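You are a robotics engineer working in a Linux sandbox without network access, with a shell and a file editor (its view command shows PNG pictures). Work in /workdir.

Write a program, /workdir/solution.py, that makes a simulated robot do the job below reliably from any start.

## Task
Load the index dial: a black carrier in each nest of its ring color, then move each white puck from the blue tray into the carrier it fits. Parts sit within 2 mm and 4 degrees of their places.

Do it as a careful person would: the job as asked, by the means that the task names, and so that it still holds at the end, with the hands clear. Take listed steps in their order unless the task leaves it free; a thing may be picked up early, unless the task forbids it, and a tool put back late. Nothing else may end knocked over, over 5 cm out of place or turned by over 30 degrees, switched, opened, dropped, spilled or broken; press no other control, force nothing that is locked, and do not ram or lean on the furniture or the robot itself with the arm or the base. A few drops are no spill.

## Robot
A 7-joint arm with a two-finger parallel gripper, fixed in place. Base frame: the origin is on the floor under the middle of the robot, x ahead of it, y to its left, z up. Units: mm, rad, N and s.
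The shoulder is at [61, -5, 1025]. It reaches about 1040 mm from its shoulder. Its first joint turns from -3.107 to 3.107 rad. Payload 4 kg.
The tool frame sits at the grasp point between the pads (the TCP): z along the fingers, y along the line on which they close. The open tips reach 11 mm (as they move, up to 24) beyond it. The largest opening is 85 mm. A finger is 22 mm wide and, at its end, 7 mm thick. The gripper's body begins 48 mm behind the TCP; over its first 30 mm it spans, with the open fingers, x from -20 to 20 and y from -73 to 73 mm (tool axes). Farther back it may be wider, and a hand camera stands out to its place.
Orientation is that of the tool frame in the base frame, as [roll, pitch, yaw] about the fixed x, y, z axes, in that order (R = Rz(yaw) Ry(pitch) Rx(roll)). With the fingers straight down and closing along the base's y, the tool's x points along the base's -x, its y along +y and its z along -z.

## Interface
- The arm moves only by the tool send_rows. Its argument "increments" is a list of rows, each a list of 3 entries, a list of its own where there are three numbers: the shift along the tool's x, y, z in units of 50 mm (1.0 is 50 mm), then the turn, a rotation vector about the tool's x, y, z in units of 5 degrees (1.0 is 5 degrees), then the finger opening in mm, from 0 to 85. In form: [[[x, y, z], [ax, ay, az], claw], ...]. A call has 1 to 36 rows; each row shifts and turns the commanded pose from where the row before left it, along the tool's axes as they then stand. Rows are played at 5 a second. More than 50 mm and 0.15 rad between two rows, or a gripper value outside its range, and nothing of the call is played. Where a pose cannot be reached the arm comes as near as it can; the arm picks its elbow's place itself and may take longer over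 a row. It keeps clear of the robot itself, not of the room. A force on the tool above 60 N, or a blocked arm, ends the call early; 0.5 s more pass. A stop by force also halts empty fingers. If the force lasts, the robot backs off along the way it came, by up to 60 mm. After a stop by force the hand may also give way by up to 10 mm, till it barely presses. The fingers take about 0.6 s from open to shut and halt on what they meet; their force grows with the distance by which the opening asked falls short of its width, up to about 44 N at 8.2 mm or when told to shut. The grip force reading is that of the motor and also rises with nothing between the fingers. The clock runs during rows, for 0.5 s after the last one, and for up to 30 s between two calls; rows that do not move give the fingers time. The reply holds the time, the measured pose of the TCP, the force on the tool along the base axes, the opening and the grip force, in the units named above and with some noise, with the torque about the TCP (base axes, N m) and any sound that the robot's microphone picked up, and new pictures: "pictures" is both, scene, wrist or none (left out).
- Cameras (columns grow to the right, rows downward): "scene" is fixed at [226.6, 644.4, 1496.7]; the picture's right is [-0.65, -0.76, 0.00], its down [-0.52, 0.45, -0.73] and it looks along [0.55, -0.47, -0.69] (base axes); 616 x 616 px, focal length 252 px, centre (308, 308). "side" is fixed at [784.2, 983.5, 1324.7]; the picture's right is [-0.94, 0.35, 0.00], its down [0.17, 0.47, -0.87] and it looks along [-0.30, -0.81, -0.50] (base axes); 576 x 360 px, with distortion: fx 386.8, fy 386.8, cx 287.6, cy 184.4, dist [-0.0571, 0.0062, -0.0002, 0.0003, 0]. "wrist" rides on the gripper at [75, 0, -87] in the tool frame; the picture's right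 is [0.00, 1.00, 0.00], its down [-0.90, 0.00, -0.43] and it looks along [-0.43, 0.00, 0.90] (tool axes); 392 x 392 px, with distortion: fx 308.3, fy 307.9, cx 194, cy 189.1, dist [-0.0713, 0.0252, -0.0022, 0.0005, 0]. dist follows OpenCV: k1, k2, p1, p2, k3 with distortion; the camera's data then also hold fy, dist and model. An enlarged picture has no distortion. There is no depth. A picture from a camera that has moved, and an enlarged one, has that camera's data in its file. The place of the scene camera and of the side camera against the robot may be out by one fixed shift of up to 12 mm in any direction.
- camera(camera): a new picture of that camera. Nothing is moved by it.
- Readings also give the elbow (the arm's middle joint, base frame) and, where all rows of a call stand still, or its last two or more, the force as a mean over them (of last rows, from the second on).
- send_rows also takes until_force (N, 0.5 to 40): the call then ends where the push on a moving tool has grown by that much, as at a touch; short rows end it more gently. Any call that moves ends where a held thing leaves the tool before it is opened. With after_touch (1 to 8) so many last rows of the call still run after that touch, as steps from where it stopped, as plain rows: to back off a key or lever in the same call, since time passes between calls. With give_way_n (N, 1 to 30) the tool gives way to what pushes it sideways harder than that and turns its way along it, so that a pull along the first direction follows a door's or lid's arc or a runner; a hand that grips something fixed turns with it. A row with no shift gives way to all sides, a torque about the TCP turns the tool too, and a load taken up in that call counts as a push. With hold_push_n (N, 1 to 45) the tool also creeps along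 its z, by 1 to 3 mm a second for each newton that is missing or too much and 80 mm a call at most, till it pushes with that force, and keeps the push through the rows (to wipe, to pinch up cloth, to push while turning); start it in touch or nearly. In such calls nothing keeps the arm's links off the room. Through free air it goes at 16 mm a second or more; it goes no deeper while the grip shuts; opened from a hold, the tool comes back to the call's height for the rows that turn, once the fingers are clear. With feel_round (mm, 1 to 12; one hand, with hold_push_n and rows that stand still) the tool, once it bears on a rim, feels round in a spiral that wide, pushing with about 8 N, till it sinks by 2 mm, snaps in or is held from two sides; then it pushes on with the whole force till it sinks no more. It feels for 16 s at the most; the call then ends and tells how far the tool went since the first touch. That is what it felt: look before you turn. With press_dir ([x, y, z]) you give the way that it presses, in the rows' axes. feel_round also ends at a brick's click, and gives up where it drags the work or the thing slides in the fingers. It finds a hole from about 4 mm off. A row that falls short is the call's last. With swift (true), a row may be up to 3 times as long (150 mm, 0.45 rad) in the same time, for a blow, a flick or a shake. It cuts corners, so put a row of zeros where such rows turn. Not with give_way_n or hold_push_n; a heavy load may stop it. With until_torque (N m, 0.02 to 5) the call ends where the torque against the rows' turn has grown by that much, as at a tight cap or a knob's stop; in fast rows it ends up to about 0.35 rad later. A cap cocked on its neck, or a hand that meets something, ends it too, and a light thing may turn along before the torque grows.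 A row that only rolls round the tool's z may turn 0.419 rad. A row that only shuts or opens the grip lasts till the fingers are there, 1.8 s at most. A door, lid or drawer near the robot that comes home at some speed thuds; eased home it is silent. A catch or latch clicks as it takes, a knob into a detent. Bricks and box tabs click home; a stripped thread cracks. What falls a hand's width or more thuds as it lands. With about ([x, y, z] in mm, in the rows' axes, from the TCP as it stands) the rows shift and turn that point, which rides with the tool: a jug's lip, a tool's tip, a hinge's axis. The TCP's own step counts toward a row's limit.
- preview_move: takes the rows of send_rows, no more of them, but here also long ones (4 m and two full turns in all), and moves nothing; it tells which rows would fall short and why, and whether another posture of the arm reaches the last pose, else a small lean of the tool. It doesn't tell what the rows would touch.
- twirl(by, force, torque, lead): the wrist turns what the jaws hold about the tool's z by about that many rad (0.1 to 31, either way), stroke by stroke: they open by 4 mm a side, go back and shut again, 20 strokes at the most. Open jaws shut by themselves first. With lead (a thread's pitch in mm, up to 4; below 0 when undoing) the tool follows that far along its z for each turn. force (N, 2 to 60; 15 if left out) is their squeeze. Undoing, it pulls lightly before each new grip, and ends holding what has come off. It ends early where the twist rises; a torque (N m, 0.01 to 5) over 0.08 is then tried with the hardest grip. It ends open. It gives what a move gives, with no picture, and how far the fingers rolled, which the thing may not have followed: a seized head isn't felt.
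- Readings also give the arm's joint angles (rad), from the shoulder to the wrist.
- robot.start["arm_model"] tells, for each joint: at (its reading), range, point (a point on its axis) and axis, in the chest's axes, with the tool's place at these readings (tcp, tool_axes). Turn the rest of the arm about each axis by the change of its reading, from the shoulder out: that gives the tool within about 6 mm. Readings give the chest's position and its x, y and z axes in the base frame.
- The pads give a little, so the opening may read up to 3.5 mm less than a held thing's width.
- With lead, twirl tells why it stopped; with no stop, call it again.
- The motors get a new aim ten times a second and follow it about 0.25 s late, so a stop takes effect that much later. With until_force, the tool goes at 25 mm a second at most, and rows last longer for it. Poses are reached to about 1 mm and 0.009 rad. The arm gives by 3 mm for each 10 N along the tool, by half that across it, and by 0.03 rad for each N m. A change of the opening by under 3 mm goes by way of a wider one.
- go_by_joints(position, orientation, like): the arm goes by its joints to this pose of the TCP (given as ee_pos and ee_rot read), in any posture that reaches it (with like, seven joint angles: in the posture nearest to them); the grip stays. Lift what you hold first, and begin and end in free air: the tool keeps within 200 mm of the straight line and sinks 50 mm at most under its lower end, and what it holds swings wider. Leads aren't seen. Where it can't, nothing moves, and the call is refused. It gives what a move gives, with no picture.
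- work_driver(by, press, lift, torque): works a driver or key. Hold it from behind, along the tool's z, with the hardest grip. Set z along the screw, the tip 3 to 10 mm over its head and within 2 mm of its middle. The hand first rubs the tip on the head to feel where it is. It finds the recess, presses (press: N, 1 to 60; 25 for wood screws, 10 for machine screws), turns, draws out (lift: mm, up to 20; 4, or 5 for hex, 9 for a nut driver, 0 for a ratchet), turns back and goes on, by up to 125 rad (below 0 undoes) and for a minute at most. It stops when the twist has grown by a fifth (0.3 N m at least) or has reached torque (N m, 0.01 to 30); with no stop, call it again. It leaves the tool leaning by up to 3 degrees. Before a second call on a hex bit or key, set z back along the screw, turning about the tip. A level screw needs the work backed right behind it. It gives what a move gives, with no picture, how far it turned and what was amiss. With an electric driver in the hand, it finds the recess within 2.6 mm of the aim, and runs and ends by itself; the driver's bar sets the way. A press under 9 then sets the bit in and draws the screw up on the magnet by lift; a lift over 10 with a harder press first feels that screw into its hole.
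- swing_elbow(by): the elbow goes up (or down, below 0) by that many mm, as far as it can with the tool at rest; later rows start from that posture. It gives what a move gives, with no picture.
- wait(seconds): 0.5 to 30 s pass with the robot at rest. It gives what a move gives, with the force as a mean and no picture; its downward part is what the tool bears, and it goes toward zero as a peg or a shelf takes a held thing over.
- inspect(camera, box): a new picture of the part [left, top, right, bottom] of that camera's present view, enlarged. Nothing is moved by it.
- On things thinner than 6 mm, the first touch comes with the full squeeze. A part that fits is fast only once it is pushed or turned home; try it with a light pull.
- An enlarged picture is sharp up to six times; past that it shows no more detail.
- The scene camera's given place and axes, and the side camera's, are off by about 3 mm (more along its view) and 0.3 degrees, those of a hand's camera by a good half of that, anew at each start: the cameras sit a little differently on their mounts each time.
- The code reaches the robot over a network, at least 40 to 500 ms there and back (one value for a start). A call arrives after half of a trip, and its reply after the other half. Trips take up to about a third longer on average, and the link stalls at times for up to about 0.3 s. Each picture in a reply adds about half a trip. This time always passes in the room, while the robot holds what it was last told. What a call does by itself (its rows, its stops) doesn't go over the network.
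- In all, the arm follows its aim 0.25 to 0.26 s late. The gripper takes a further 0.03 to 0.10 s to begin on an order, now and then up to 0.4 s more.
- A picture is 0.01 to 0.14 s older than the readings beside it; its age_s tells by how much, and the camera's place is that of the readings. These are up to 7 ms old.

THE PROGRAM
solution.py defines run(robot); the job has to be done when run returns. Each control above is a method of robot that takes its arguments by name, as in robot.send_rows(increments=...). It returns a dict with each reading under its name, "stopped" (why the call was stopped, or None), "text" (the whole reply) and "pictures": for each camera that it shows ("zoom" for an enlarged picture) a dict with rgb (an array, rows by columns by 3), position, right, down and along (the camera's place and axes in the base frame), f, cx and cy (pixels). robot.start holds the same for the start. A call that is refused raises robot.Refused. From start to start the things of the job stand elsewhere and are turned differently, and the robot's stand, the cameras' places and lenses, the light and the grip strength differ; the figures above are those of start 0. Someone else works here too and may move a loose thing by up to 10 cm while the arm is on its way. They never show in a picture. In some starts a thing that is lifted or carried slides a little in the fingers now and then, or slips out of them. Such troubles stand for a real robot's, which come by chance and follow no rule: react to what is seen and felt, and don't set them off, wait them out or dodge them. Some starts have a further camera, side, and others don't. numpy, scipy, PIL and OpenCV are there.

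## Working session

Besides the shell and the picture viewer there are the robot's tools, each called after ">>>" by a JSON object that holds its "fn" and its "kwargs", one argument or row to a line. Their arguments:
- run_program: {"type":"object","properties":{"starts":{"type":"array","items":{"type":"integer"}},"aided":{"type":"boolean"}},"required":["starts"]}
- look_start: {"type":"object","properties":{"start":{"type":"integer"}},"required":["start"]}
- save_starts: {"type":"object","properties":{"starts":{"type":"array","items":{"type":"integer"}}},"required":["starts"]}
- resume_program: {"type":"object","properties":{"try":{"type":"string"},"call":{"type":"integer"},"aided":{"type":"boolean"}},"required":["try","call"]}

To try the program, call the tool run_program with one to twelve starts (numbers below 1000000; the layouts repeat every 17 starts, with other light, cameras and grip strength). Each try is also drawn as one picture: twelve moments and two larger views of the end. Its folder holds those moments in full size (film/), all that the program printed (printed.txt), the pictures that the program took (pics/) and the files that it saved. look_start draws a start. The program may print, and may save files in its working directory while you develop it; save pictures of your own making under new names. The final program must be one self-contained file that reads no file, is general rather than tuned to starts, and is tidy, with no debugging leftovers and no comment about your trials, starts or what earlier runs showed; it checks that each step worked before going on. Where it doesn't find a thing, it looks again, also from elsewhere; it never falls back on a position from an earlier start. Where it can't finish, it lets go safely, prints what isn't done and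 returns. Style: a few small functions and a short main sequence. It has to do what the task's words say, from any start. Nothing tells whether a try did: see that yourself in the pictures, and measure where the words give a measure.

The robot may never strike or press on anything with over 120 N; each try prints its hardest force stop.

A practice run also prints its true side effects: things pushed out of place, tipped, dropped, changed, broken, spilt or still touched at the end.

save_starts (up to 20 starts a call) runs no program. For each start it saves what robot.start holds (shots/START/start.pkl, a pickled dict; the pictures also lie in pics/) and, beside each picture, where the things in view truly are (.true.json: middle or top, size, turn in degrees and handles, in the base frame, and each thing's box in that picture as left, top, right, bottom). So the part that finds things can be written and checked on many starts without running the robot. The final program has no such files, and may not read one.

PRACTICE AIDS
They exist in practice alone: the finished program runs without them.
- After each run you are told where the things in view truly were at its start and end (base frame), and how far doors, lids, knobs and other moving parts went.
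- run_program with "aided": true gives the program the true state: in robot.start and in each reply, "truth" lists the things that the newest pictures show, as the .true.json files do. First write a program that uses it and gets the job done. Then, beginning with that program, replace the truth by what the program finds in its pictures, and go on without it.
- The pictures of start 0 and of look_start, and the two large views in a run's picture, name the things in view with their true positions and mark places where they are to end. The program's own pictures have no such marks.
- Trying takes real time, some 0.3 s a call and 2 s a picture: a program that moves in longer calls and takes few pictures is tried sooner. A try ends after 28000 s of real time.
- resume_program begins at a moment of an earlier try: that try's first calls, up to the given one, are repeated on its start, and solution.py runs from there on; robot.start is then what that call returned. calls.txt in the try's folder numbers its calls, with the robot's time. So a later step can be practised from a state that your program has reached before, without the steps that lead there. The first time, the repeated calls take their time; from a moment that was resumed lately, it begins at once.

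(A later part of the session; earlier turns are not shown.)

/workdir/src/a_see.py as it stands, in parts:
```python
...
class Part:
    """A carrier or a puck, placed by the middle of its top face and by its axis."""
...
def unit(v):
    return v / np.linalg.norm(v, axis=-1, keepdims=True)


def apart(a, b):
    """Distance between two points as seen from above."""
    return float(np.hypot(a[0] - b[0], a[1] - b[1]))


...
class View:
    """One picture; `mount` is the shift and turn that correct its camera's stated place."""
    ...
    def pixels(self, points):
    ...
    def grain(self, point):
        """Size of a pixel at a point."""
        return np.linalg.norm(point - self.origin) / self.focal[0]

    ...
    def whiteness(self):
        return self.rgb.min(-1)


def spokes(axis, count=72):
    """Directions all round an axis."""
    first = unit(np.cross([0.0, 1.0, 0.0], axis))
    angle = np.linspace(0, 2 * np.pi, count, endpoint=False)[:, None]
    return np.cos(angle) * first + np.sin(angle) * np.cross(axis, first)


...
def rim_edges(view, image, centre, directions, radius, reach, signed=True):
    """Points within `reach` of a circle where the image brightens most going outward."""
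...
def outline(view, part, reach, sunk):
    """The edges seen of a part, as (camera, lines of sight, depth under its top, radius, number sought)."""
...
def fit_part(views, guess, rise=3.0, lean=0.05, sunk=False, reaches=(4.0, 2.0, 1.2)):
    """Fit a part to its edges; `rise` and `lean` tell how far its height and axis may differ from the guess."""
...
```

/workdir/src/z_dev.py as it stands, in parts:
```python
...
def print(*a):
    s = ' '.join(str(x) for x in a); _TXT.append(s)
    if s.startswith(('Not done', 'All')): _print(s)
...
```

```bash
cd /workdir && cat > st.py <<'E'
import sys,glob,re,numpy as np
np.set_printoptions(precision=1,suppress=True,linewidth=200)
rows={}
for pat in sys.argv[1:]:
  for f in sorted(glob.glob(f'runs/{pat}/dev.txt')):
    for l in open(f):
        m=re.match(r'\s+(\d+) (\w+) ([cp]) (\w) \[(.*?)\] t([\d.]+) m([\d.]+) d \[(.*?)\](?:\s+true-d \[(.*?)\] t(\S+))?',l)
        if m:
            d=np.array(m[8].split(),float); td=np.array(m[9].split(),float) if m[9] else np.zeros(3)
            rows.setdefault((m[2],m[3]),[]).append([np.hypot(*d[:2]),abs(d[2]),float(m[6]),1-float(m[7]),np.hypot(*td[:2]),abs(td[2]),float(m[10] or 0)])
print('dxy dz tilt 1-match | true xy z truetilt : median / 95% / max')
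for k,v in sorted(rows.items()):
    v=np.array(v); print(k,len(v),' | '.join('%.2f %.2f %.2f'%tuple(np.percentile(c,[50,95,100])) for c in v.T))
E
python3 st.py '007*'; grep -h ' place ' runs/007*/dev.txt | sed 's/.*gap//' | tr -d '[]' | python3 -c "
import sys,numpy as np
a=np.loadtxt(sys.stdin);print(a.min(0),a.max(0),a.mean(0))"; grep -h sits runs/007_start5/dev.txt | tail -12 | cut -c1-130; python3 - <<'E'
import json,glob
for s in range(17):
    things={}
    for f in glob.glob(f'/workdir/shots/{s}/**/*.true.json',recursive=True):
        j=json.load(open(f))
        for t in (j if isinstance(j,list) else j.get('things',j)):
            things[t['name']]=t
    out=[]
    for n,t in things.items():
        if 'test' in n or 'nest' in n: continue
        c=t.get('centre') or t.get('top')
        out.append('%s(%d,%d)'%(n[:14],c[0],c[1]))
    print(s,' '.join(out))
E
```

```text
dxy dz tilt 1-match | true xy z truetilt : median / 95% / max
('find', 'c') 38 0.34 0.58 0.64 | 1.30 2.94 3.40 | 0.10 0.31 0.40 | 0.00 0.00 0.00 | 0.64 1.14 1.32 | 0.95 2.51 2.70 | 0.00 0.00 0.00
('find', 'p') 36 0.25 0.46 0.50 | 0.50 1.05 1.80 | 0.20 1.30 4.10 | 0.00 0.01 0.08 | 0.65 1.23 1.30 | 0.90 2.20 2.40 | 0.00 0.00 0.00
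('measure_held', 'c') 39 0.63 1.35 1.99 | 0.20 0.61 1.50 | 0.30 0.51 0.60 | 0.00 0.00 0.00 | 0.54 1.23 1.50 | 0.40 0.90 1.20 | 0.00 0.10 1.00
('measure_held', 'p') 37 0.92 2.07 4.61 | 0.50 3.12 9.60 | 0.80 1.72 3.20 | 0.22 0.28 0.64 | 0.71 1.37 4.68 | 0.40 1.20 9.80 | 1.00 2.00 7.00
('see_again', 'c') 76 0.30 0.60 0.67 | 0.60 2.28 2.80 | 0.10 0.30 0.40 | 0.00 0.00 1.00 | 0.66 1.23 95.39 | 0.30 0.60 0.90 | 0.00 0.00 0.00
('see_again', 'p') 72 0.47 0.97 2.78 | 0.50 1.30 3.00 | 1.20 2.55 7.70 | 0.11 0.24 0.46 | 0.74 1.44 2.06 | 0.35 1.25 2.30 | 0.00 0.00 0.00
('sits', 'c') 72 0.58 0.95 1.24 | 0.40 2.09 3.40 | 0.65 6.14 9.30 | 0.05 0.39 0.46 | 0.71 1.37 1.62 | 0.35 2.75 3.50 | 0.00 0.00 0.00
('sits', 'p') 72 0.79 1.43 2.02 | 0.40 1.10 1.90 | 2.40 4.69 11.50 | 0.03 0.19 0.30 | 0.55 1.23 1.36 | 0.90 1.80 3.20 | 0.00 0.00 0.00
[-0.9 -0.8 -1.1] [1.5 1.2 2. ] [ 0.24383562  0.05479452 -0.04520548]
    316 sits c g [ 603.9 -117.4  845. ] t0.7 m0.95 d [ 0.5  0.3 -0.3]  true-d [-1.2  0.6 -0. ] t0
    316 sits c y [661.  -84.8 845.9] t1.2 m0.82 d [0.3 0.1 0.6]  true-d [0.2 0.1 0.9] t0
    316 sits c r [546.5 -85.  847.2] t5.7 m0.71 d [ 0.1 -0.5  1.9]  true-d [-1.2  0.3  2.2] t0
    316 sits c r [661.2 -19.6 847.3] t4.4 m0.60 d [ 0.3 -0.7  2. ]  true-d [-0.2  0.7  2.3] t0
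    316 sits c y [546.5 -18.2 845.3] t1.1 m0.83 d [-0.   0.4  0.1]  true-d [-0.5  0.7  0.3] t0
    316 sits c g [604.5  14.5 844.9] t1.1 m0.94 d [ 0.7  0.3 -0.4]  true-d [-0.5  0.4 -0.1] t0
    316 sits p g [604.2  14.8 858.8] t1.3 m0.99 d [ 0.3  0.5 -0.5]  true-d [0.1 1.  0.3] t0
    316 sits p y [546.1 -18.4 858.3] t3.7 m0.91 d [-0.5  0.2 -1. ]  true-d [-0.3  1.1 -0.2] t0
    316 sits p r [661.6 -20.1 858.6] t1.2 m0.89 d [ 0.7 -1.2 -0.7]  true-d [-0.3  0.1  0.1] t0
    316 sits p r [546.8 -84.6 858.2] t2.1 m0.78 d [ 0.5 -0.  -1.1]  true-d [-0.4  0.2 -0.3] t0
    316 sits p y [661.1 -84.7 858.7] t2.2 m0.98 d [ 0.5  0.2 -0.5]  true-d [-0.5  0.2  0.3] t0
    316 sits p g [ 603.4 -117.1  859.2] t1.5 m1.00 d [-0.   0.6 -0.1]  true-d [-0.4  0.7  0.7] t0
0 infeed tray(549,-141) rubber stamp(770,-210) notepad(765,-30)
1 infeed tray(528,-338)
2 infeed tray(645,-315)
3 infeed tray(491,-116)
4 infeed tray(661,-237)
5 
6 infeed tray(459,-307)
7 
8 
9 
10 
11 infeed tray(535,-199)
12 
13 
14 infeed tray(465,-312) notepad(665,-180) rubber stamp(670,-360) bench scale ta(804,-215)
15 
16 
```

```bash
cd /workdir && for d in runs/007*; do n=$(grep -c measure_held $d/dev.txt); echo $d $n; done; awk '/measure_held/{c++; a[c]=$0} / place /{ if(c>1){print FILENAME; for(i=1;i<=c;i++)print a[i]; print $0}; c=0}' runs/007*/dev.txt runs/006*/dev.txt| cut -c1-140; grep -h ' place ' runs/007*/dev.txt | awk '{print}' | grep -E '(1\.[5-9]|2\. *)\]'; grep -h 'sits p' runs/007*/dev.txt | awk '{ if ($0 ~ /t([5-9]|1[0-9])\.[0-9] m/) print}' | cut -c1-130; grep -H 'see_again p' runs/007*/dev.txt | grep -E 't[4-9]\.[0-9] m|m0\.[56]' | cut -c1-160
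```

```text
runs/007_start3 15
runs/007_start5 12
runs/007_start6 12
runs/007_start7 12
runs/007_start8 12
runs/007_start9 13
runs/007_start3/dev.txt
    57 measure_held c y [560.5  63.  873.6] t0.3 m1.00 d [ 0.3 -0.2 -0.1]  true-d [0.5 0.1 0.6] t0
    64 measure_held c y [563.3  64.2 873.7] t0.2 m1.00 d [ 0.4 -0.4  0. ]  true-d [0.3 0.2 0.7] t0
  70 114 place True gap [-0.5 -0.8 -0.4]
runs/007_start3/dev.txt
    133 measure_held c y [446.6 131.4 871.8] t0.4 m1.00 d [ 0.7  0.6 -0.2]  true-d [ 0.7  0.4 -0.2] t0
    141 measure_held c y [448.7 130.1 873.4] t0.3 m1.00 d [ 0.2 -0.6  0.5]  true-d [0.6 0.1 0.4] t0
  147 225 place True gap [-0.2  0.6  0. ]
runs/007_start3/dev.txt
    242 measure_held p r [567.2 127.3 890.3] t1.5 m0.36 d [ 3.  -3.5  3.1]  true-d [ 3.1 -3.5  9.8] t1
    250 measure_held p r [561.8 135.9 879.4] t0.3 m0.75 d [-1.2  3.6 -9.6]  true-d [ 0.8 -0.1  0.9] t1
  256 371 place True gap [ 0.3  0.3 -0.1]
runs/007_start9/dev.txt
    95 measure_held c r [660.9 -68.4 873.7] t0.3 m1.00 d [-0.2  0.4  0.5]  true-d [-0.1 -0.4 -0.3] t0
    100 measure_held c r [660.4 -68.1 872.7] t0.1 m1.00 d [-0.3  0.2 -0.4]  true-d [-0.6 -0.1 -0.3] t0
  106 176 place True gap [0.5 0.1 0.1]
  201 299 place True gap [-0.2 -0.1  2. ]
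    243 sits p y [597.  -19.6 860.1] t5.0 m0.96 d [ 0.  -0.   0.4]  true-d [-0.3 -0.1  1.6] t0
    262 sits p y [711.  -84.5 861.5] t11.5 m0.84 d [-0.3  1.   1.9]  true-d [ 0.2 -1.   3.2] t0
    272 sits p y [ 660.6 -133.6  860.1] t10.1 m0.85 d [-0.5  1.1  1.1]  true-d [ 0.6 -0.9  1.8] t0
runs/007_start3/dev.txt:    188 see_again p g [548.8 -27.1 818.2] t7.7 m0.79 d [ 0.8 -0.5 -1.7]  true-d [0.6 0.2 0.8] t0
runs/007_start3/dev.txt:    191 see_again p g [546.7 -25.4 815.2] t5.9 m0.54 d [-2.2  1.7 -3. ]  true-d [-1.3  1.6 -2.3] t0
runs/007_start9/dev.txt:    260 see_again p y [ 632.2 -424.9  817.4] t0.3 m0.69 d [-0.2  0.7  0. ]  true-d [-0.8  1.2 -0.1] t0
```

```bash
cd /workdir && sed -n '/^    53 /,/ 70 114/p;/^    2[34][0-9] /,/256 371/p' runs/007_start3/dev.txt | cut -c1-140 | head -40; python3 - <<'E'
import pickle,numpy as np,sys
sys.path.insert(0,'.')
from PIL import Image
np.set_printoptions(precision=1,suppress=True)
L=pickle.load(open('runs/007_start3/log.pkl','rb'))
for e in L:
    if e[0]=='call' and (55<=e[1]<=70 or 238<=e[1]<=256):
        r=e[4]
        print(e[1],e[2],e[3] if e[2]!='inspect' else '',r.get('clock'),r.get('ee_pos'),r.get('wrist_force'),r.get('gripper_width'),(r.get('stopped') or '')[:40])
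ims=[]
for e in L:
    if e[0]=='fit' and e[1] in (188,191,242,250):
        ims.append(Image.fromarray(e[3][0]['rgb']).resize((400,400)))
W=Image.new('RGB',(400*len(ims),400))
for i,m in enumerate(ims): W.paste(m,(400*i,0))
W.save('my/s3.png')
E
```

```text
    53 see_again c y [593.4 245.8 813.7] t0.2 m1.00 d [ 0.2 -0.2  0.5]  true-d [ 1.4 -0.3  0.7] t0
  54 92 pick c y [0.8 0.  8.7] t0.2 m1.00 w 58.1
    57 measure_held c y [560.5  63.  873.6] t0.3 m1.00 d [ 0.3 -0.2 -0.1]  true-d [0.5 0.1 0.6] t0
    64 measure_held c y [563.3  64.2 873.7] t0.2 m1.00 d [ 0.4 -0.4  0. ]  true-d [0.3 0.2 0.7] t0
  70 114 place True gap [-0.5 -0.8 -0.4]
    231 find p r [445.9 -48.  819.1] t1.6 m1.00 d [0.3 0.  0.4]  true-d [0.7 1.  1.6] t0
  231 338 choose_grip yaw -45 lean 0 j [-0.171, 0.148, -0.037, 2.206, -0.007, 0.496, 0.017]
    233 see_again p r [445.3 -48.5 818.4] t1.2 m0.93 d [-0.6 -0.5 -0.7]  true-d [0.2 0.7 0.9] t0
    238 see_again p r [445.7 -48.5 818.4] t1.3 m0.89 d [0.4 0.  0.1]  true-d [0.6 0.6 0.9] t0
  239 350 pick p r [ 0.3 -0.  10.2] t1.2 m0.93 w 47.3
    242 measure_held p r [567.2 127.3 890.3] t1.5 m0.36 d [ 3.  -3.5  3.1]  true-d [ 3.1 -3.5  9.8] t1
    250 measure_held p r [561.8 135.9 879.4] t0.3 m0.75 d [-1.2  3.6 -9.6]  true-d [ 0.8 -0.1  0.9] t1
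  256 371 place True gap [ 0.3  0.3 -0.1]
55 send_rows {} 94.0 [593.3, 246.4, 882.3] [-0.4, -0.2, -0.7] 58.1 
56 send_rows {} 97.8 [559.8, 62.6, 882.3] [-0.2, -0.8, -1.5] 58.1 
57 inspect  None None None None 
58 send_rows {'until_force': 6.0} 99.3 [560.2, 65.7, 862.3] [-0.3, -0.2, -0.5] 58.1 
59 send_rows {} 100.5 [561.0, 64.1, 862.8] [-0.1, 0.6, 0.0] 58.1 
60 send_rows {} 101.5 [561.4, 64.6, 862.6] [0.1, 0.0, -0.5] 58.1 
61 send_rows {'until_force': 8.0} 103.2 [562.1, 63.9, 857.2] [-0.1, 1.1, 0.1] 58.1 stopped in row 5: the force on the tool 
62 send_rows {} 104.2 [563.6, 63.3, 882.9] [-0.7, -0.2, -1.3] 58.1 
63 send_rows {} 105.2 [562.6, 64.0, 882.4] [-0.2, 1.1, -0.7] 58.1 
64 inspect  None None None None 
65 send_rows {'until_force': 6.0} 107.0 [561.0, 65.3, 861.9] [0.6, -0.1, -0.7] 58.1 
66 send_rows {} 108.0 [562.1, 64.7, 863.1] [0.7, -0.3, -0.3] 58.1 
67 send_rows {} 109.0 [561.6, 64.5, 861.7] [0.0, 0.4, -0.6] 58.1 
68 send_rows {} 110.0 [561.1, 63.7, 862.7] [0.2, 0.4, -0.8] 58.1 
69 send_rows {'until_force': 8.0} 111.8 [561.1, 63.7, 854.0] [-2.1, 1.3, 5.5] 58.1 
70 send_rows {} 113.9 [561.0, 63.7, 854.0] [0.4, -0.5, 0.5] 66.1 
238 inspect  None None None None 
239 send_rows {} 350.0 [444.8, -48.6, 828.6] [0.4, -0.8, 0.3] 47.3 
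240 send_rows {} 351.7 [444.2, -47.9, 899.4] [0.1, 0.2, -0.9] 47.3 
241 send_rows {} 354.3 [563.9, 131.3, 897.4] [-0.4, -0.5, -1.3] 47.3 
242 inspect  None None None None 
243 send_rows {'until_force': 6.0} 356.4 [560.2, 134.1, 877.4] [0.8, -1.1, 0.2] 47.3 stopped in row 5: the force on the tool 
244 send_rows {} 357.4 [559.8, 134.6, 877.7] [-0.4, -4.2, 2.8] 47.3 
245 send_rows {} 358.5 [559.8, 134.5, 877.5] [-1.4, -4.9, 6.9] 47.3 
246 send_rows {} 359.5 [559.9, 134.5, 877.4] [-2.1, -6.4, 9.4] 47.3 
247 send_rows {'until_force': 8.0} 361.1 [560.0, 133.5, 876.4] [0.5, -0.9, 1.3] 47.3 stopped in row 5: the force on the tool 
248 send_rows {} 362.1 [560.9, 133.8, 895.0] [0.2, -0.3, -0.6] 47.3 
249 send_rows {} 363.1 [560.4, 136.9, 896.0] [0.6, 0.8, -0.2] 47.3 
250 inspect  None None None None 
251 send_rows {'until_force': 6.0} 364.5 [561.1, 133.0, 883.3] [0.8, -0.6, -0.1] 47.3 
252 send_rows {} 365.5 [561.0, 132.9, 885.0] [-0.2, -0.4, -1.6] 47.3 
253 send_rows {} 366.6 [560.8, 131.8, 883.7] [0.3, -0.6, -0.2] 47.3 
254 send_rows {} 367.6 [561.2, 132.8, 884.0] [0.1, 0.2, -0.4] 47.3 
255 send_rows {'until_force': 8.0} 369.4 [561.4, 132.7, 876.2] [-0.5, -0.6, 4.6] 47.3 
256 send_rows {} 371.4 [561.4, 132.7, 876.4] [0.2, 0.3, 0.1] 56.1 
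```

View /workdir/my/s3.png

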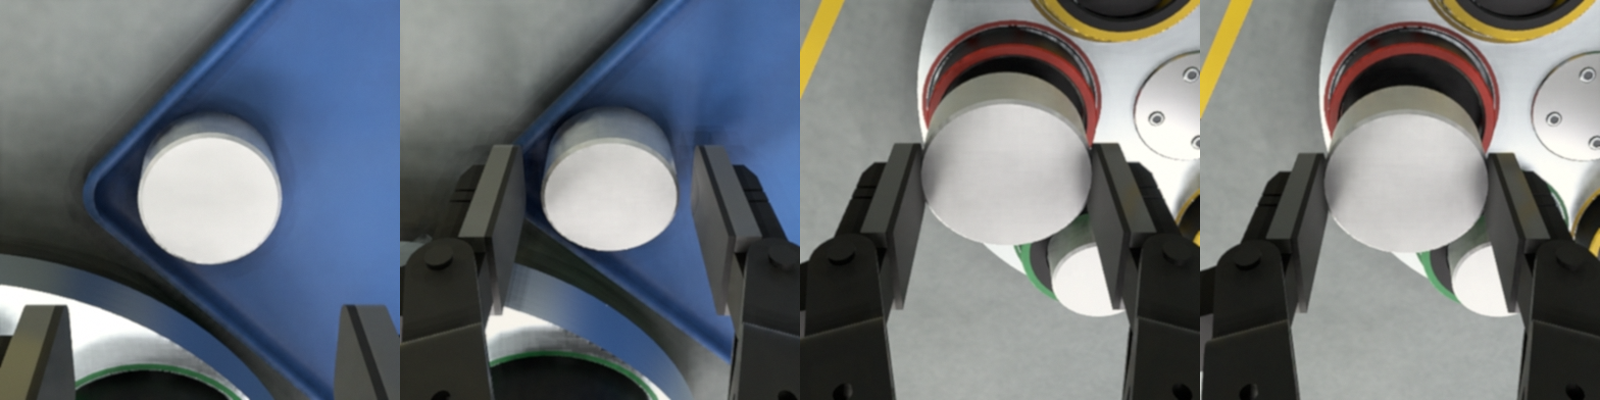

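```bash
cd /workdir && cat > draw.py <<'E'
import pickle,numpy as np,sys,cv2
sys.path.insert(0,'.')
import importlib.util
def load():
    src=open('src/a_see.py').read()
    import types; m=types.ModuleType('see'); sys.modules['see']=m; exec(compile(src,'see','exec'),m.__dict__); return m
S=load()
np.set_printoptions(precision=1,suppress=True,linewidth=200)
def fits(pat,who=None,kind=None):
    import glob
    for f in sorted(glob.glob(f'runs/{pat}/log.pkl')):
        L=pickle.load(open(f,'rb')); mount=np.zeros(6)
        for e in L:
            if e[0]=='dial': mount=e[1][1]
            if e[0]=='fit' and (who is None or e[2] in who) and (kind is None or e[4]['kind']==kind):
                g=S.Part(**e[4]); r=S.Part(**e[5])
                th=[t for t in (e[6] or []) if 'test '+g.kind in t['name']]
                t=min(th,key=lambda t:S.apart(t['centre'],g.top)) if th else None
                yield f.split('/')[1],e[1],e[2],[S.View(p,mount) for p in e[3]],g,r,t,(e[7] if len(e)>7 else {})
def tile(view,part,half=45,size=400,rims=None,dots=None):
    c=view.pixels(part.top); h=half/view.grain(part.top); s=size/(2*h)
    M=np.array([[s,0,size/2-s*c[0]],[0,s,size/2-s*c[1]]])
    im=cv2.warpAffine(view.rgb.astype(np.uint8),M,(size,size),flags=cv2.INTER_CUBIC)
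    if dots is not None:
        for p in view.pixels(dots):
            q=M@np.r_[p,1]; cv2.circle(im,(int(round(q[0])),int(round(q[1]))),1,(255,0,255),-1)
    return im
def save(tiles,cols,name):
    while len(tiles)%cols: tiles.append(np.zeros_like(tiles[0]))
    cv2.imwrite(name,np.vstack([np.hstack(tiles[i:i+cols]) for i in range(0,len(tiles),cols)])[...,::-1])
E
python3 - <<'E'
from draw import *
T=[]
for run,n,who,views,g,r,t,kw in fits('007*',('sits',),'puck'):
    if len(views)==2 and np.degrees(r.tilt)>4.2:
        print(run,n,np.degrees(r.tilt))
        for v in views:
            e=S.outline(v,r,1.2,True)[0]
            T.append(tile(v,r,35,400,dots=e[0]+e[1]))
save(T[:8],4,'my/sp.png')
E
```

```text
007_start3 261 4.319869888194819
007_start3 306 4.279738722673484
007_start5 226 4.584714454254817
007_start6 266 4.214616800087108
007_start7 243 4.987508107185784
007_start7 262 11.52525204353738
007_start9 272 10.081600334476903
```

View /workdir/my/sp.png

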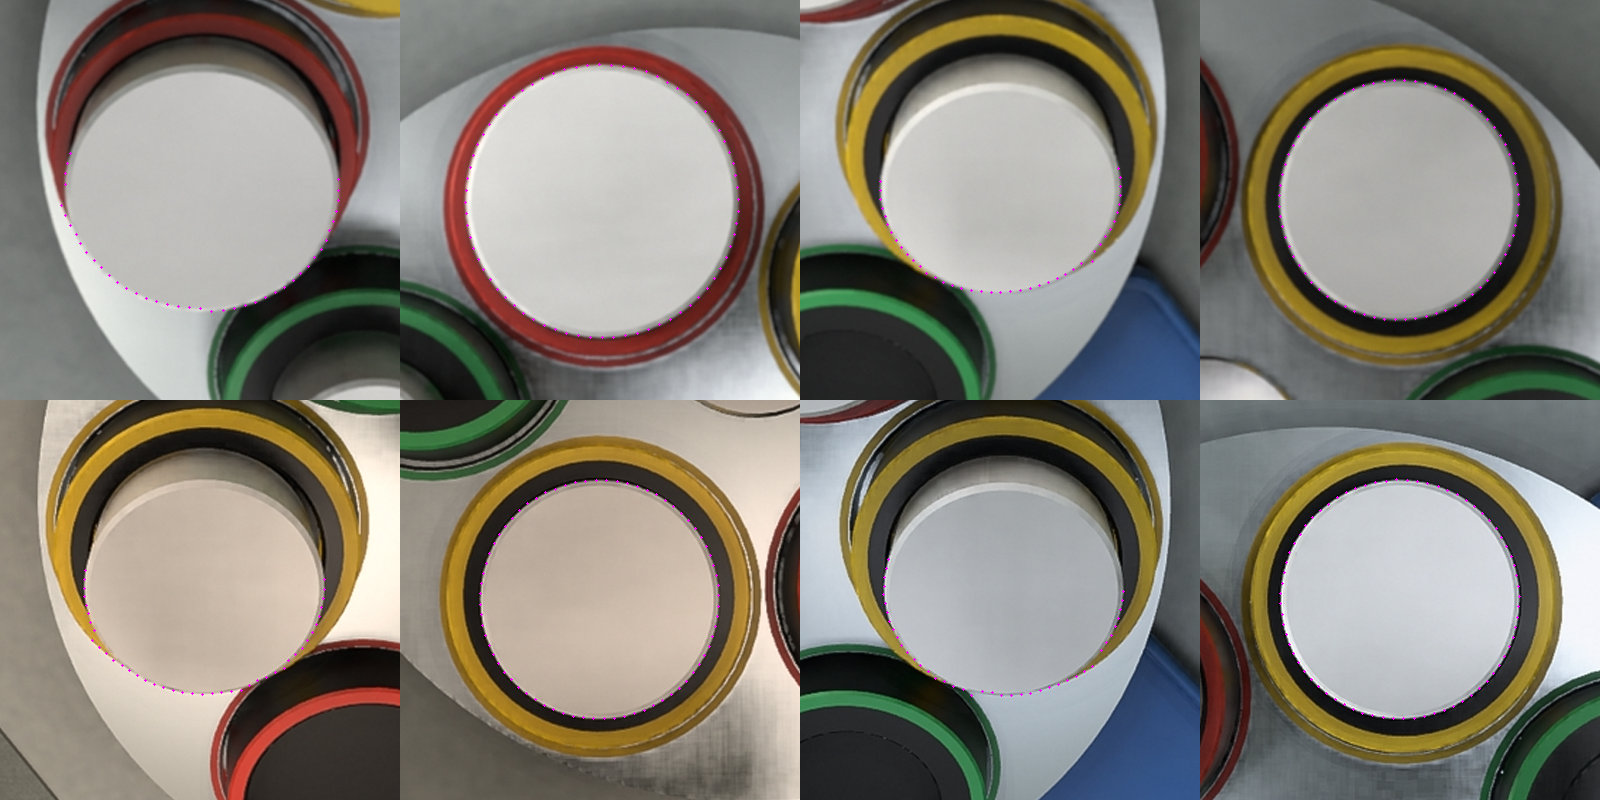

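```bash
cd /workdir && cat > ex1.py <<'E'
from draw import *
import sys
data=list(fits('007*',None,'puck'))+list(fits('006*',None,'puck'))
print(data[1][3][0].rgb.shape)
def mk(near,bottom,nr=0.5,nd=0.5):
    def outline(view, part, reach, sunk):
        around=S.spokes(part.axis)
        facing = around @ (view.origin - part.top) > part.radius
        image=view.whiteness()
        rims=[(around[~facing],1.0,part.radius,False)]
        if facing.any() and near: rims.append((around[facing],nd,part.radius-nr,near==2))
        if facing.any() and bottom and not sunk: rims.append((around[facing],18.0,part.radius,False))
        out=[]
        for d,depth,radius,signed in rims:
            c=part.top-depth*part.axis
            e=S.rim_edges(view,-image,c,d,radius,reach,signed=signed)
            out.append((view.origin,e-view.origin,depth,radius,len(d)))
        return out
    return outline
for name,o in (('A',mk(0,1)),('B',mk(1,0)),('Bout',mk(1,0,0,1)),('B2',mk(2,0,0,1)),('B2mid',mk(2,0)),('C',mk(1,1)),('C2',mk(2,1,0,1))):
    S.outline=o; R={}
    for run,n,who,views,g,r,t,kw in data:
        if t is None or t['tilt']>2: continue
        tt=np.array(t['centre'])+[0,0,9.5]
        if np.linalg.norm(tt-g.top)>4: continue
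        if who=='sits' and len(views)==3: who='final'
        g=S.replace(g,axis=S.UP)
        p=S.fit_part(views,g,lean=0.1,sunk=who in('sits','final'))
        d=p.top-p.axis*9.5-t['centre']
        R.setdefault(who,[]).append([np.hypot(*d[:2]),abs(d[2]),np.degrees(p.tilt),1-p.match])
    print(name)
    for k,v in R.items(): print('   %-13s'%k,len(v),' | '.join('%.2f %.2f %.2f'%tuple(np.percentile(c,[50,95,100])) for c in np.array(v).T))
E
time python3 ex1.py
```

```text
(392, 392, 3)
A
   find          55 0.75 1.57 2.31 | 0.63 1.98 3.35 | 1.93 7.06 9.72 | 0.00 0.01 0.17
   see_again     72 0.77 1.49 1.69 | 0.35 1.39 1.78 | 1.63 3.31 9.69 | 0.11 0.21 0.38
   sits          54 0.70 4.69 8.15 | 1.16 8.44 11.46 | 2.60 11.56 13.94 | 0.03 0.26 0.43
   measure_held  51 0.66 1.30 1.64 | 0.40 1.20 2.52 | 2.77 4.41 8.53 | 0.18 0.26 0.53
   final         36 0.54 1.20 1.33 | 0.34 1.38 1.73 | 2.03 4.24 4.76 | 0.05 0.25 0.30
   pick          19 0.69 1.30 1.77 | 0.35 0.78 0.96 | 1.23 2.72 3.35 | 0.04 0.17 0.32
B
   find          55 0.75 1.52 2.25 | 0.63 2.23 3.28 | 1.95 6.23 9.77 | 0.00 0.03 0.19
   see_again     72 1.25 2.99 4.04 | 1.74 2.70 3.16 | 2.10 5.23 5.45 | 0.18 0.30 0.40
   sits          54 0.77 1.68 1.97 | 0.98 2.63 9.88 | 2.59 7.06 17.25 | 0.15 0.31 0.42
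   measure_held  51 2.53 5.07 6.69 | 2.47 6.69 7.68 | 1.10 7.36 19.87 | 0.15 0.42 0.51
   final         36 0.49 1.20 1.35 | 0.25 0.92 1.16 | 2.62 3.97 4.59 | 0.22 0.33 0.40
   pick          19 0.89 1.54 1.59 | 1.34 2.00 2.21 | 2.09 3.94 5.36 | 0.08 0.18 0.28
Bout
   find          55 0.75 1.55 2.32 | 0.62 1.98 3.25 | 1.93 7.39 10.20 | 0.00 0.01 0.17
   see_again     72 1.23 3.67 5.10 | 1.46 2.93 3.39 | 1.25 4.11 4.79 | 0.12 0.24 0.29
   sits          54 0.70 1.25 1.70 | 1.11 2.55 10.02 | 1.52 5.60 19.22 | 0.11 0.29 0.36
   measure_held  51 3.53 6.15 6.64 | 3.14 7.35 8.43 | 1.51 9.72 22.72 | 0.15 0.37 0.47
   final         36 0.52 1.08 1.43 | 0.57 1.38 1.70 | 0.82 2.23 3.05 | 0.11 0.25 0.30
   pick          19 0.84 1.16 1.30 | 0.83 1.16 1.34 | 0.36 3.87 4.63 | 0.08 0.18 0.26
B2
   find          55 0.75 1.55 2.32 | 0.62 1.98 3.25 | 1.93 7.37 9.69 | 0.00 0.01 0.18
   see_again     72 1.23 3.67 5.10 | 1.46 2.93 3.39 | 1.44 4.11 4.79 | 0.12 0.24 0.29
   sits          54 0.70 1.25 1.65 | 1.09 2.55 9.70 | 1.34 5.60 19.11 | 0.11 0.29 0.36
   measure_held  51 2.46 4.04 5.09 | 2.44 3.44 5.68 | 2.88 10.47 25.35 | 0.25 0.41 0.51
   final         36 0.52 1.08 1.43 | 0.57 1.38 1.70 | 0.82 2.23 3.05 | 0.11 0.25 0.30
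   pick          19 0.84 1.16 1.30 | 0.83 1.10 1.34 | 0.36 3.87 4.63 | 0.08 0.18 0.28
B2mid
   find          55 0.75 1.55 2.25 | 0.63 2.23 3.28 | 1.95 6.94 9.77 | 0.00 0.03 0.17
   see_again     72 1.20 2.99 4.04 | 1.72 2.70 3.16 | 2.19 5.23 5.45 | 0.18 0.30 0.40
   sits          54 0.81 1.68 1.97 | 0.98 2.63 9.54 | 2.67 7.06 17.37 | 0.14 0.31 0.40
   measure_held  51 1.94 3.40 5.53 | 2.15 3.06 5.89 | 3.34 10.17 22.70 | 0.25 0.41 0.50
   final         36 0.49 1.20 1.35 | 0.25 0.92 1.16 | 2.62 3.97 4.59 | 0.22 0.33 0.40
   pick          19 0.89 1.54 1.59 | 1.34 2.00 2.21 | 1.99 3.59 3.78 | 0.08 0.18 0.35
C
   find          55 0.75 1.53 2.31 | 0.63 2.23 3.35 | 1.95 6.67 9.68 | 0.00 0.02 0.28
   see_again     72 0.78 1.44 1.65 | 0.53 1.33 2.03 | 2.44 3.92 5.96 | 0.18 0.28 0.35
   sits          54 0.77 1.68 1.97 | 0.98 2.63 9.88 | 2.59 7.06 17.25 | 0.15 0.31 0.42
   measure_held  51 0.71 1.19 1.64 | 0.40 1.65 3.81 | 2.56 4.80 17.56 | 0.25 0.32 0.48
   final         36 0.49 1.20 1.35 | 0.25 0.92 1.16 | 2.62 3.97 4.59 | 0.22 0.33 0.40
   pick          19 0.77 1.15 1.35 | 0.70 1.05 1.11 | 3.31 4.32 6.35 | 0.12 0.24 0.42
C2
   find          55 0.75 1.52 1.69 | 0.63 1.98 2.69 | 1.95 4.75 7.75 | 0.00 0.01 0.30
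   see_again     72 0.80 1.58 2.35 | 0.45 1.37 1.92 | 1.01 3.31 4.27 | 0.17 0.32 0.37
   sits          54 0.70 1.25 1.65 | 1.09 2.55 9.70 | 1.34 5.60 19.11 | 0.11 0.29 0.36
   measure_held  51 0.68 1.10 1.65 | 0.49 1.71 3.48 | 3.56 5.40 11.33 | 0.28 0.44 0.52
   final         36 0.52 1.08 1.43 | 0.57 1.38 1.70 | 0.82 2.23 3.05 | 0.11 0.25 0.30
   pick          19 0.59 1.33 1.60 | 0.32 0.98 0.98 | 1.02 2.44 2.55 | 0.09 0.20 0.39
real	1m36.531s
user	1m33.742s
sys	0m1.086s
```

```bash
cd /workdir && nproc && cat > ex2.py <<'E'
from draw import *
import sys
from multiprocessing import Pool
data=[d for d in list(fits('007*',('see_again','measure_held','sits'),'puck')) if len(d[3])<3]
def mk(near,c,cb,dr=0):
    def outline(view, part, reach, sunk):
        around=S.spokes(part.axis)
        facing = around @ (view.origin - part.top) > part.radius
        image=view.whiteness(); R=part.radius+dr
        rims=[(around[~facing],c,R,False)]
        if facing.any() and near: rims.append((around[facing],c,R,True))
        if facing.any() and not sunk and cb is not None: rims.append((around[facing],19-cb,R,False))
        out=[]
        for d,depth,radius,signed in rims:
            cc=part.top-depth*part.axis
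            e=S.rim_edges(view,-image,cc,d,radius,reach,signed=signed)
            out.append((view.origin,e-view.origin,depth,radius,len(d)))
        return out
    return outline
def job(a):
    S.outline=mk(*a); R={}
    for run,n,who,views,g,r,t,kw in data[::2]:
        if t is None or t['tilt']>1: continue
        tt=np.array(t['centre'])+[0,0,9.5]
        if np.linalg.norm(tt-g.top)>4: continue
        g=S.replace(g,axis=S.UP)
        p=S.fit_part(views,g,lean=0.1,sunk=who in('sits','final'))
        d=p.top-p.axis*9.5-t['centre']; u=S.unit((views[0].origin-g.top)*[1,1,0])
        R.setdefault(who,[]).append([d@u,d[2],np.degrees(p.axis@u),p.match])
    return str(a)+''.join('\n   %-13s'%k+' | '.join('%.2f %.2f %.2f'%tuple(np.percentile(c,[5,50,95])) for c in np.array(v).T) for k,v in R.items())
with Pool(4) as P:
    for s in P.map(job,[(0,1,1),(0,1.5,1.5),(0,2,2),(0,1.5,0),(1,1.5,1.5),(1,1.5,None),(1,1.5,None,-.2),(1,1.5,None,.2)]): print(s)
E
time OMP_NUM_THREADS=1 python3 ex2.py
```

```text
2
(0, 1, 1)
   see_again    -1.39 -0.32 0.41 | -0.25 0.17 1.12 | -0.90 1.42 2.80 | 0.77 0.84 0.91
   measure_held -0.03 -0.03 -0.03 | 0.78 0.78 0.78 | 2.03 2.03 2.03 | 0.82 0.82 0.82
   sits         -0.58 0.09 0.94 | 0.65 1.16 1.96 | -4.16 -1.96 2.19 | 0.88 0.97 1.00
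(0, 1.5, 1.5)
   see_again    -0.86 0.24 1.01 | 0.41 1.05 1.98 | 0.91 2.61 3.95 | 0.75 0.85 0.90
   measure_held 0.57 0.57 0.57 | 1.68 1.68 1.68 | 3.09 3.09 3.09 | 0.79 0.79 0.79
   sits         -0.60 0.08 0.92 | 1.13 1.65 2.44 | -4.06 -1.91 2.23 | 0.88 0.97 1.00
(0, 2, 2)
   see_again    -0.47 0.72 1.65 | 1.03 1.76 3.03 | 1.31 4.16 6.22 | 0.74 0.83 0.90
   measure_held 1.16 1.16 1.16 | 2.54 2.54 2.54 | 4.34 4.34 4.34 | 0.78 0.78 0.78
   sits         -0.61 0.06 0.90 | 1.63 2.14 2.95 | -4.07 -1.91 2.18 | 0.88 0.97 1.00
(0, 1.5, 0)
   see_again    -1.71 -0.61 0.13 | -0.02 0.49 1.37 | -1.43 0.66 1.81 | 0.76 0.85 0.92
   measure_held -0.25 -0.25 -0.25 | 1.26 1.26 1.26 | 0.68 0.68 0.68 | 0.85 0.85 0.85
   sits         -0.60 0.08 0.92 | 1.13 1.65 2.44 | -4.06 -1.91 2.23 | 0.88 0.97 1.00
(1, 1.5, 1.5)
   see_again    -1.09 0.13 0.95 | 0.72 1.48 2.45 | -3.07 -0.30 0.22 | 0.61 0.73 0.85
   measure_held 0.75 0.75 0.75 | 2.12 2.12 2.12 | 1.29 1.29 1.29 | 0.66 0.66 0.66
   sits         -0.71 -0.07 0.91 | 0.77 1.60 2.55 | -4.29 -0.23 2.19 | 0.85 0.90 0.96
(1, 1.5, None)
   see_again    -3.94 -2.41 0.31 | -2.61 -1.26 2.11 | -0.81 1.29 3.66 | 0.71 0.83 0.99
   measure_held 0.96 0.96 0.96 | 2.23 2.23 2.23 | 2.29 2.29 2.29 | 0.53 0.53 0.53
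   sits         -0.71 -0.07 0.91 | 0.77 1.60 2.55 | -4.29 -0.23 2.19 | 0.85 0.90 0.96
(1, 1.5, None, -0.2)
   see_again    -3.23 -1.74 0.92 | -1.53 -0.36 3.61 | -0.71 1.25 3.60 | 0.72 0.83 0.99
   measure_held 0.96 0.96 0.96 | 2.44 2.44 2.44 | 2.73 2.73 2.73 | 0.54 0.54 0.54
   sits         -0.66 0.02 1.00 | 1.33 2.05 3.10 | -3.50 0.07 3.11 | 0.68 0.85 0.95
(1, 1.5, None, 0.2)
   see_again    -4.67 -3.09 -0.30 | -3.74 -2.17 0.52 | -0.74 1.15 3.47 | 0.71 0.83 0.99
   measure_held 1.36 1.36 1.36 | 2.46 2.46 2.46 | 1.93 1.93 1.93 | 0.51 0.51 0.51
   sits         -0.75 -0.09 0.87 | 0.23 1.14 1.90 | -4.71 -1.06 1.62 | 0.81 0.91 0.96
real	0m16.473s
user	0m30.456s
sys	0m0.813s
```

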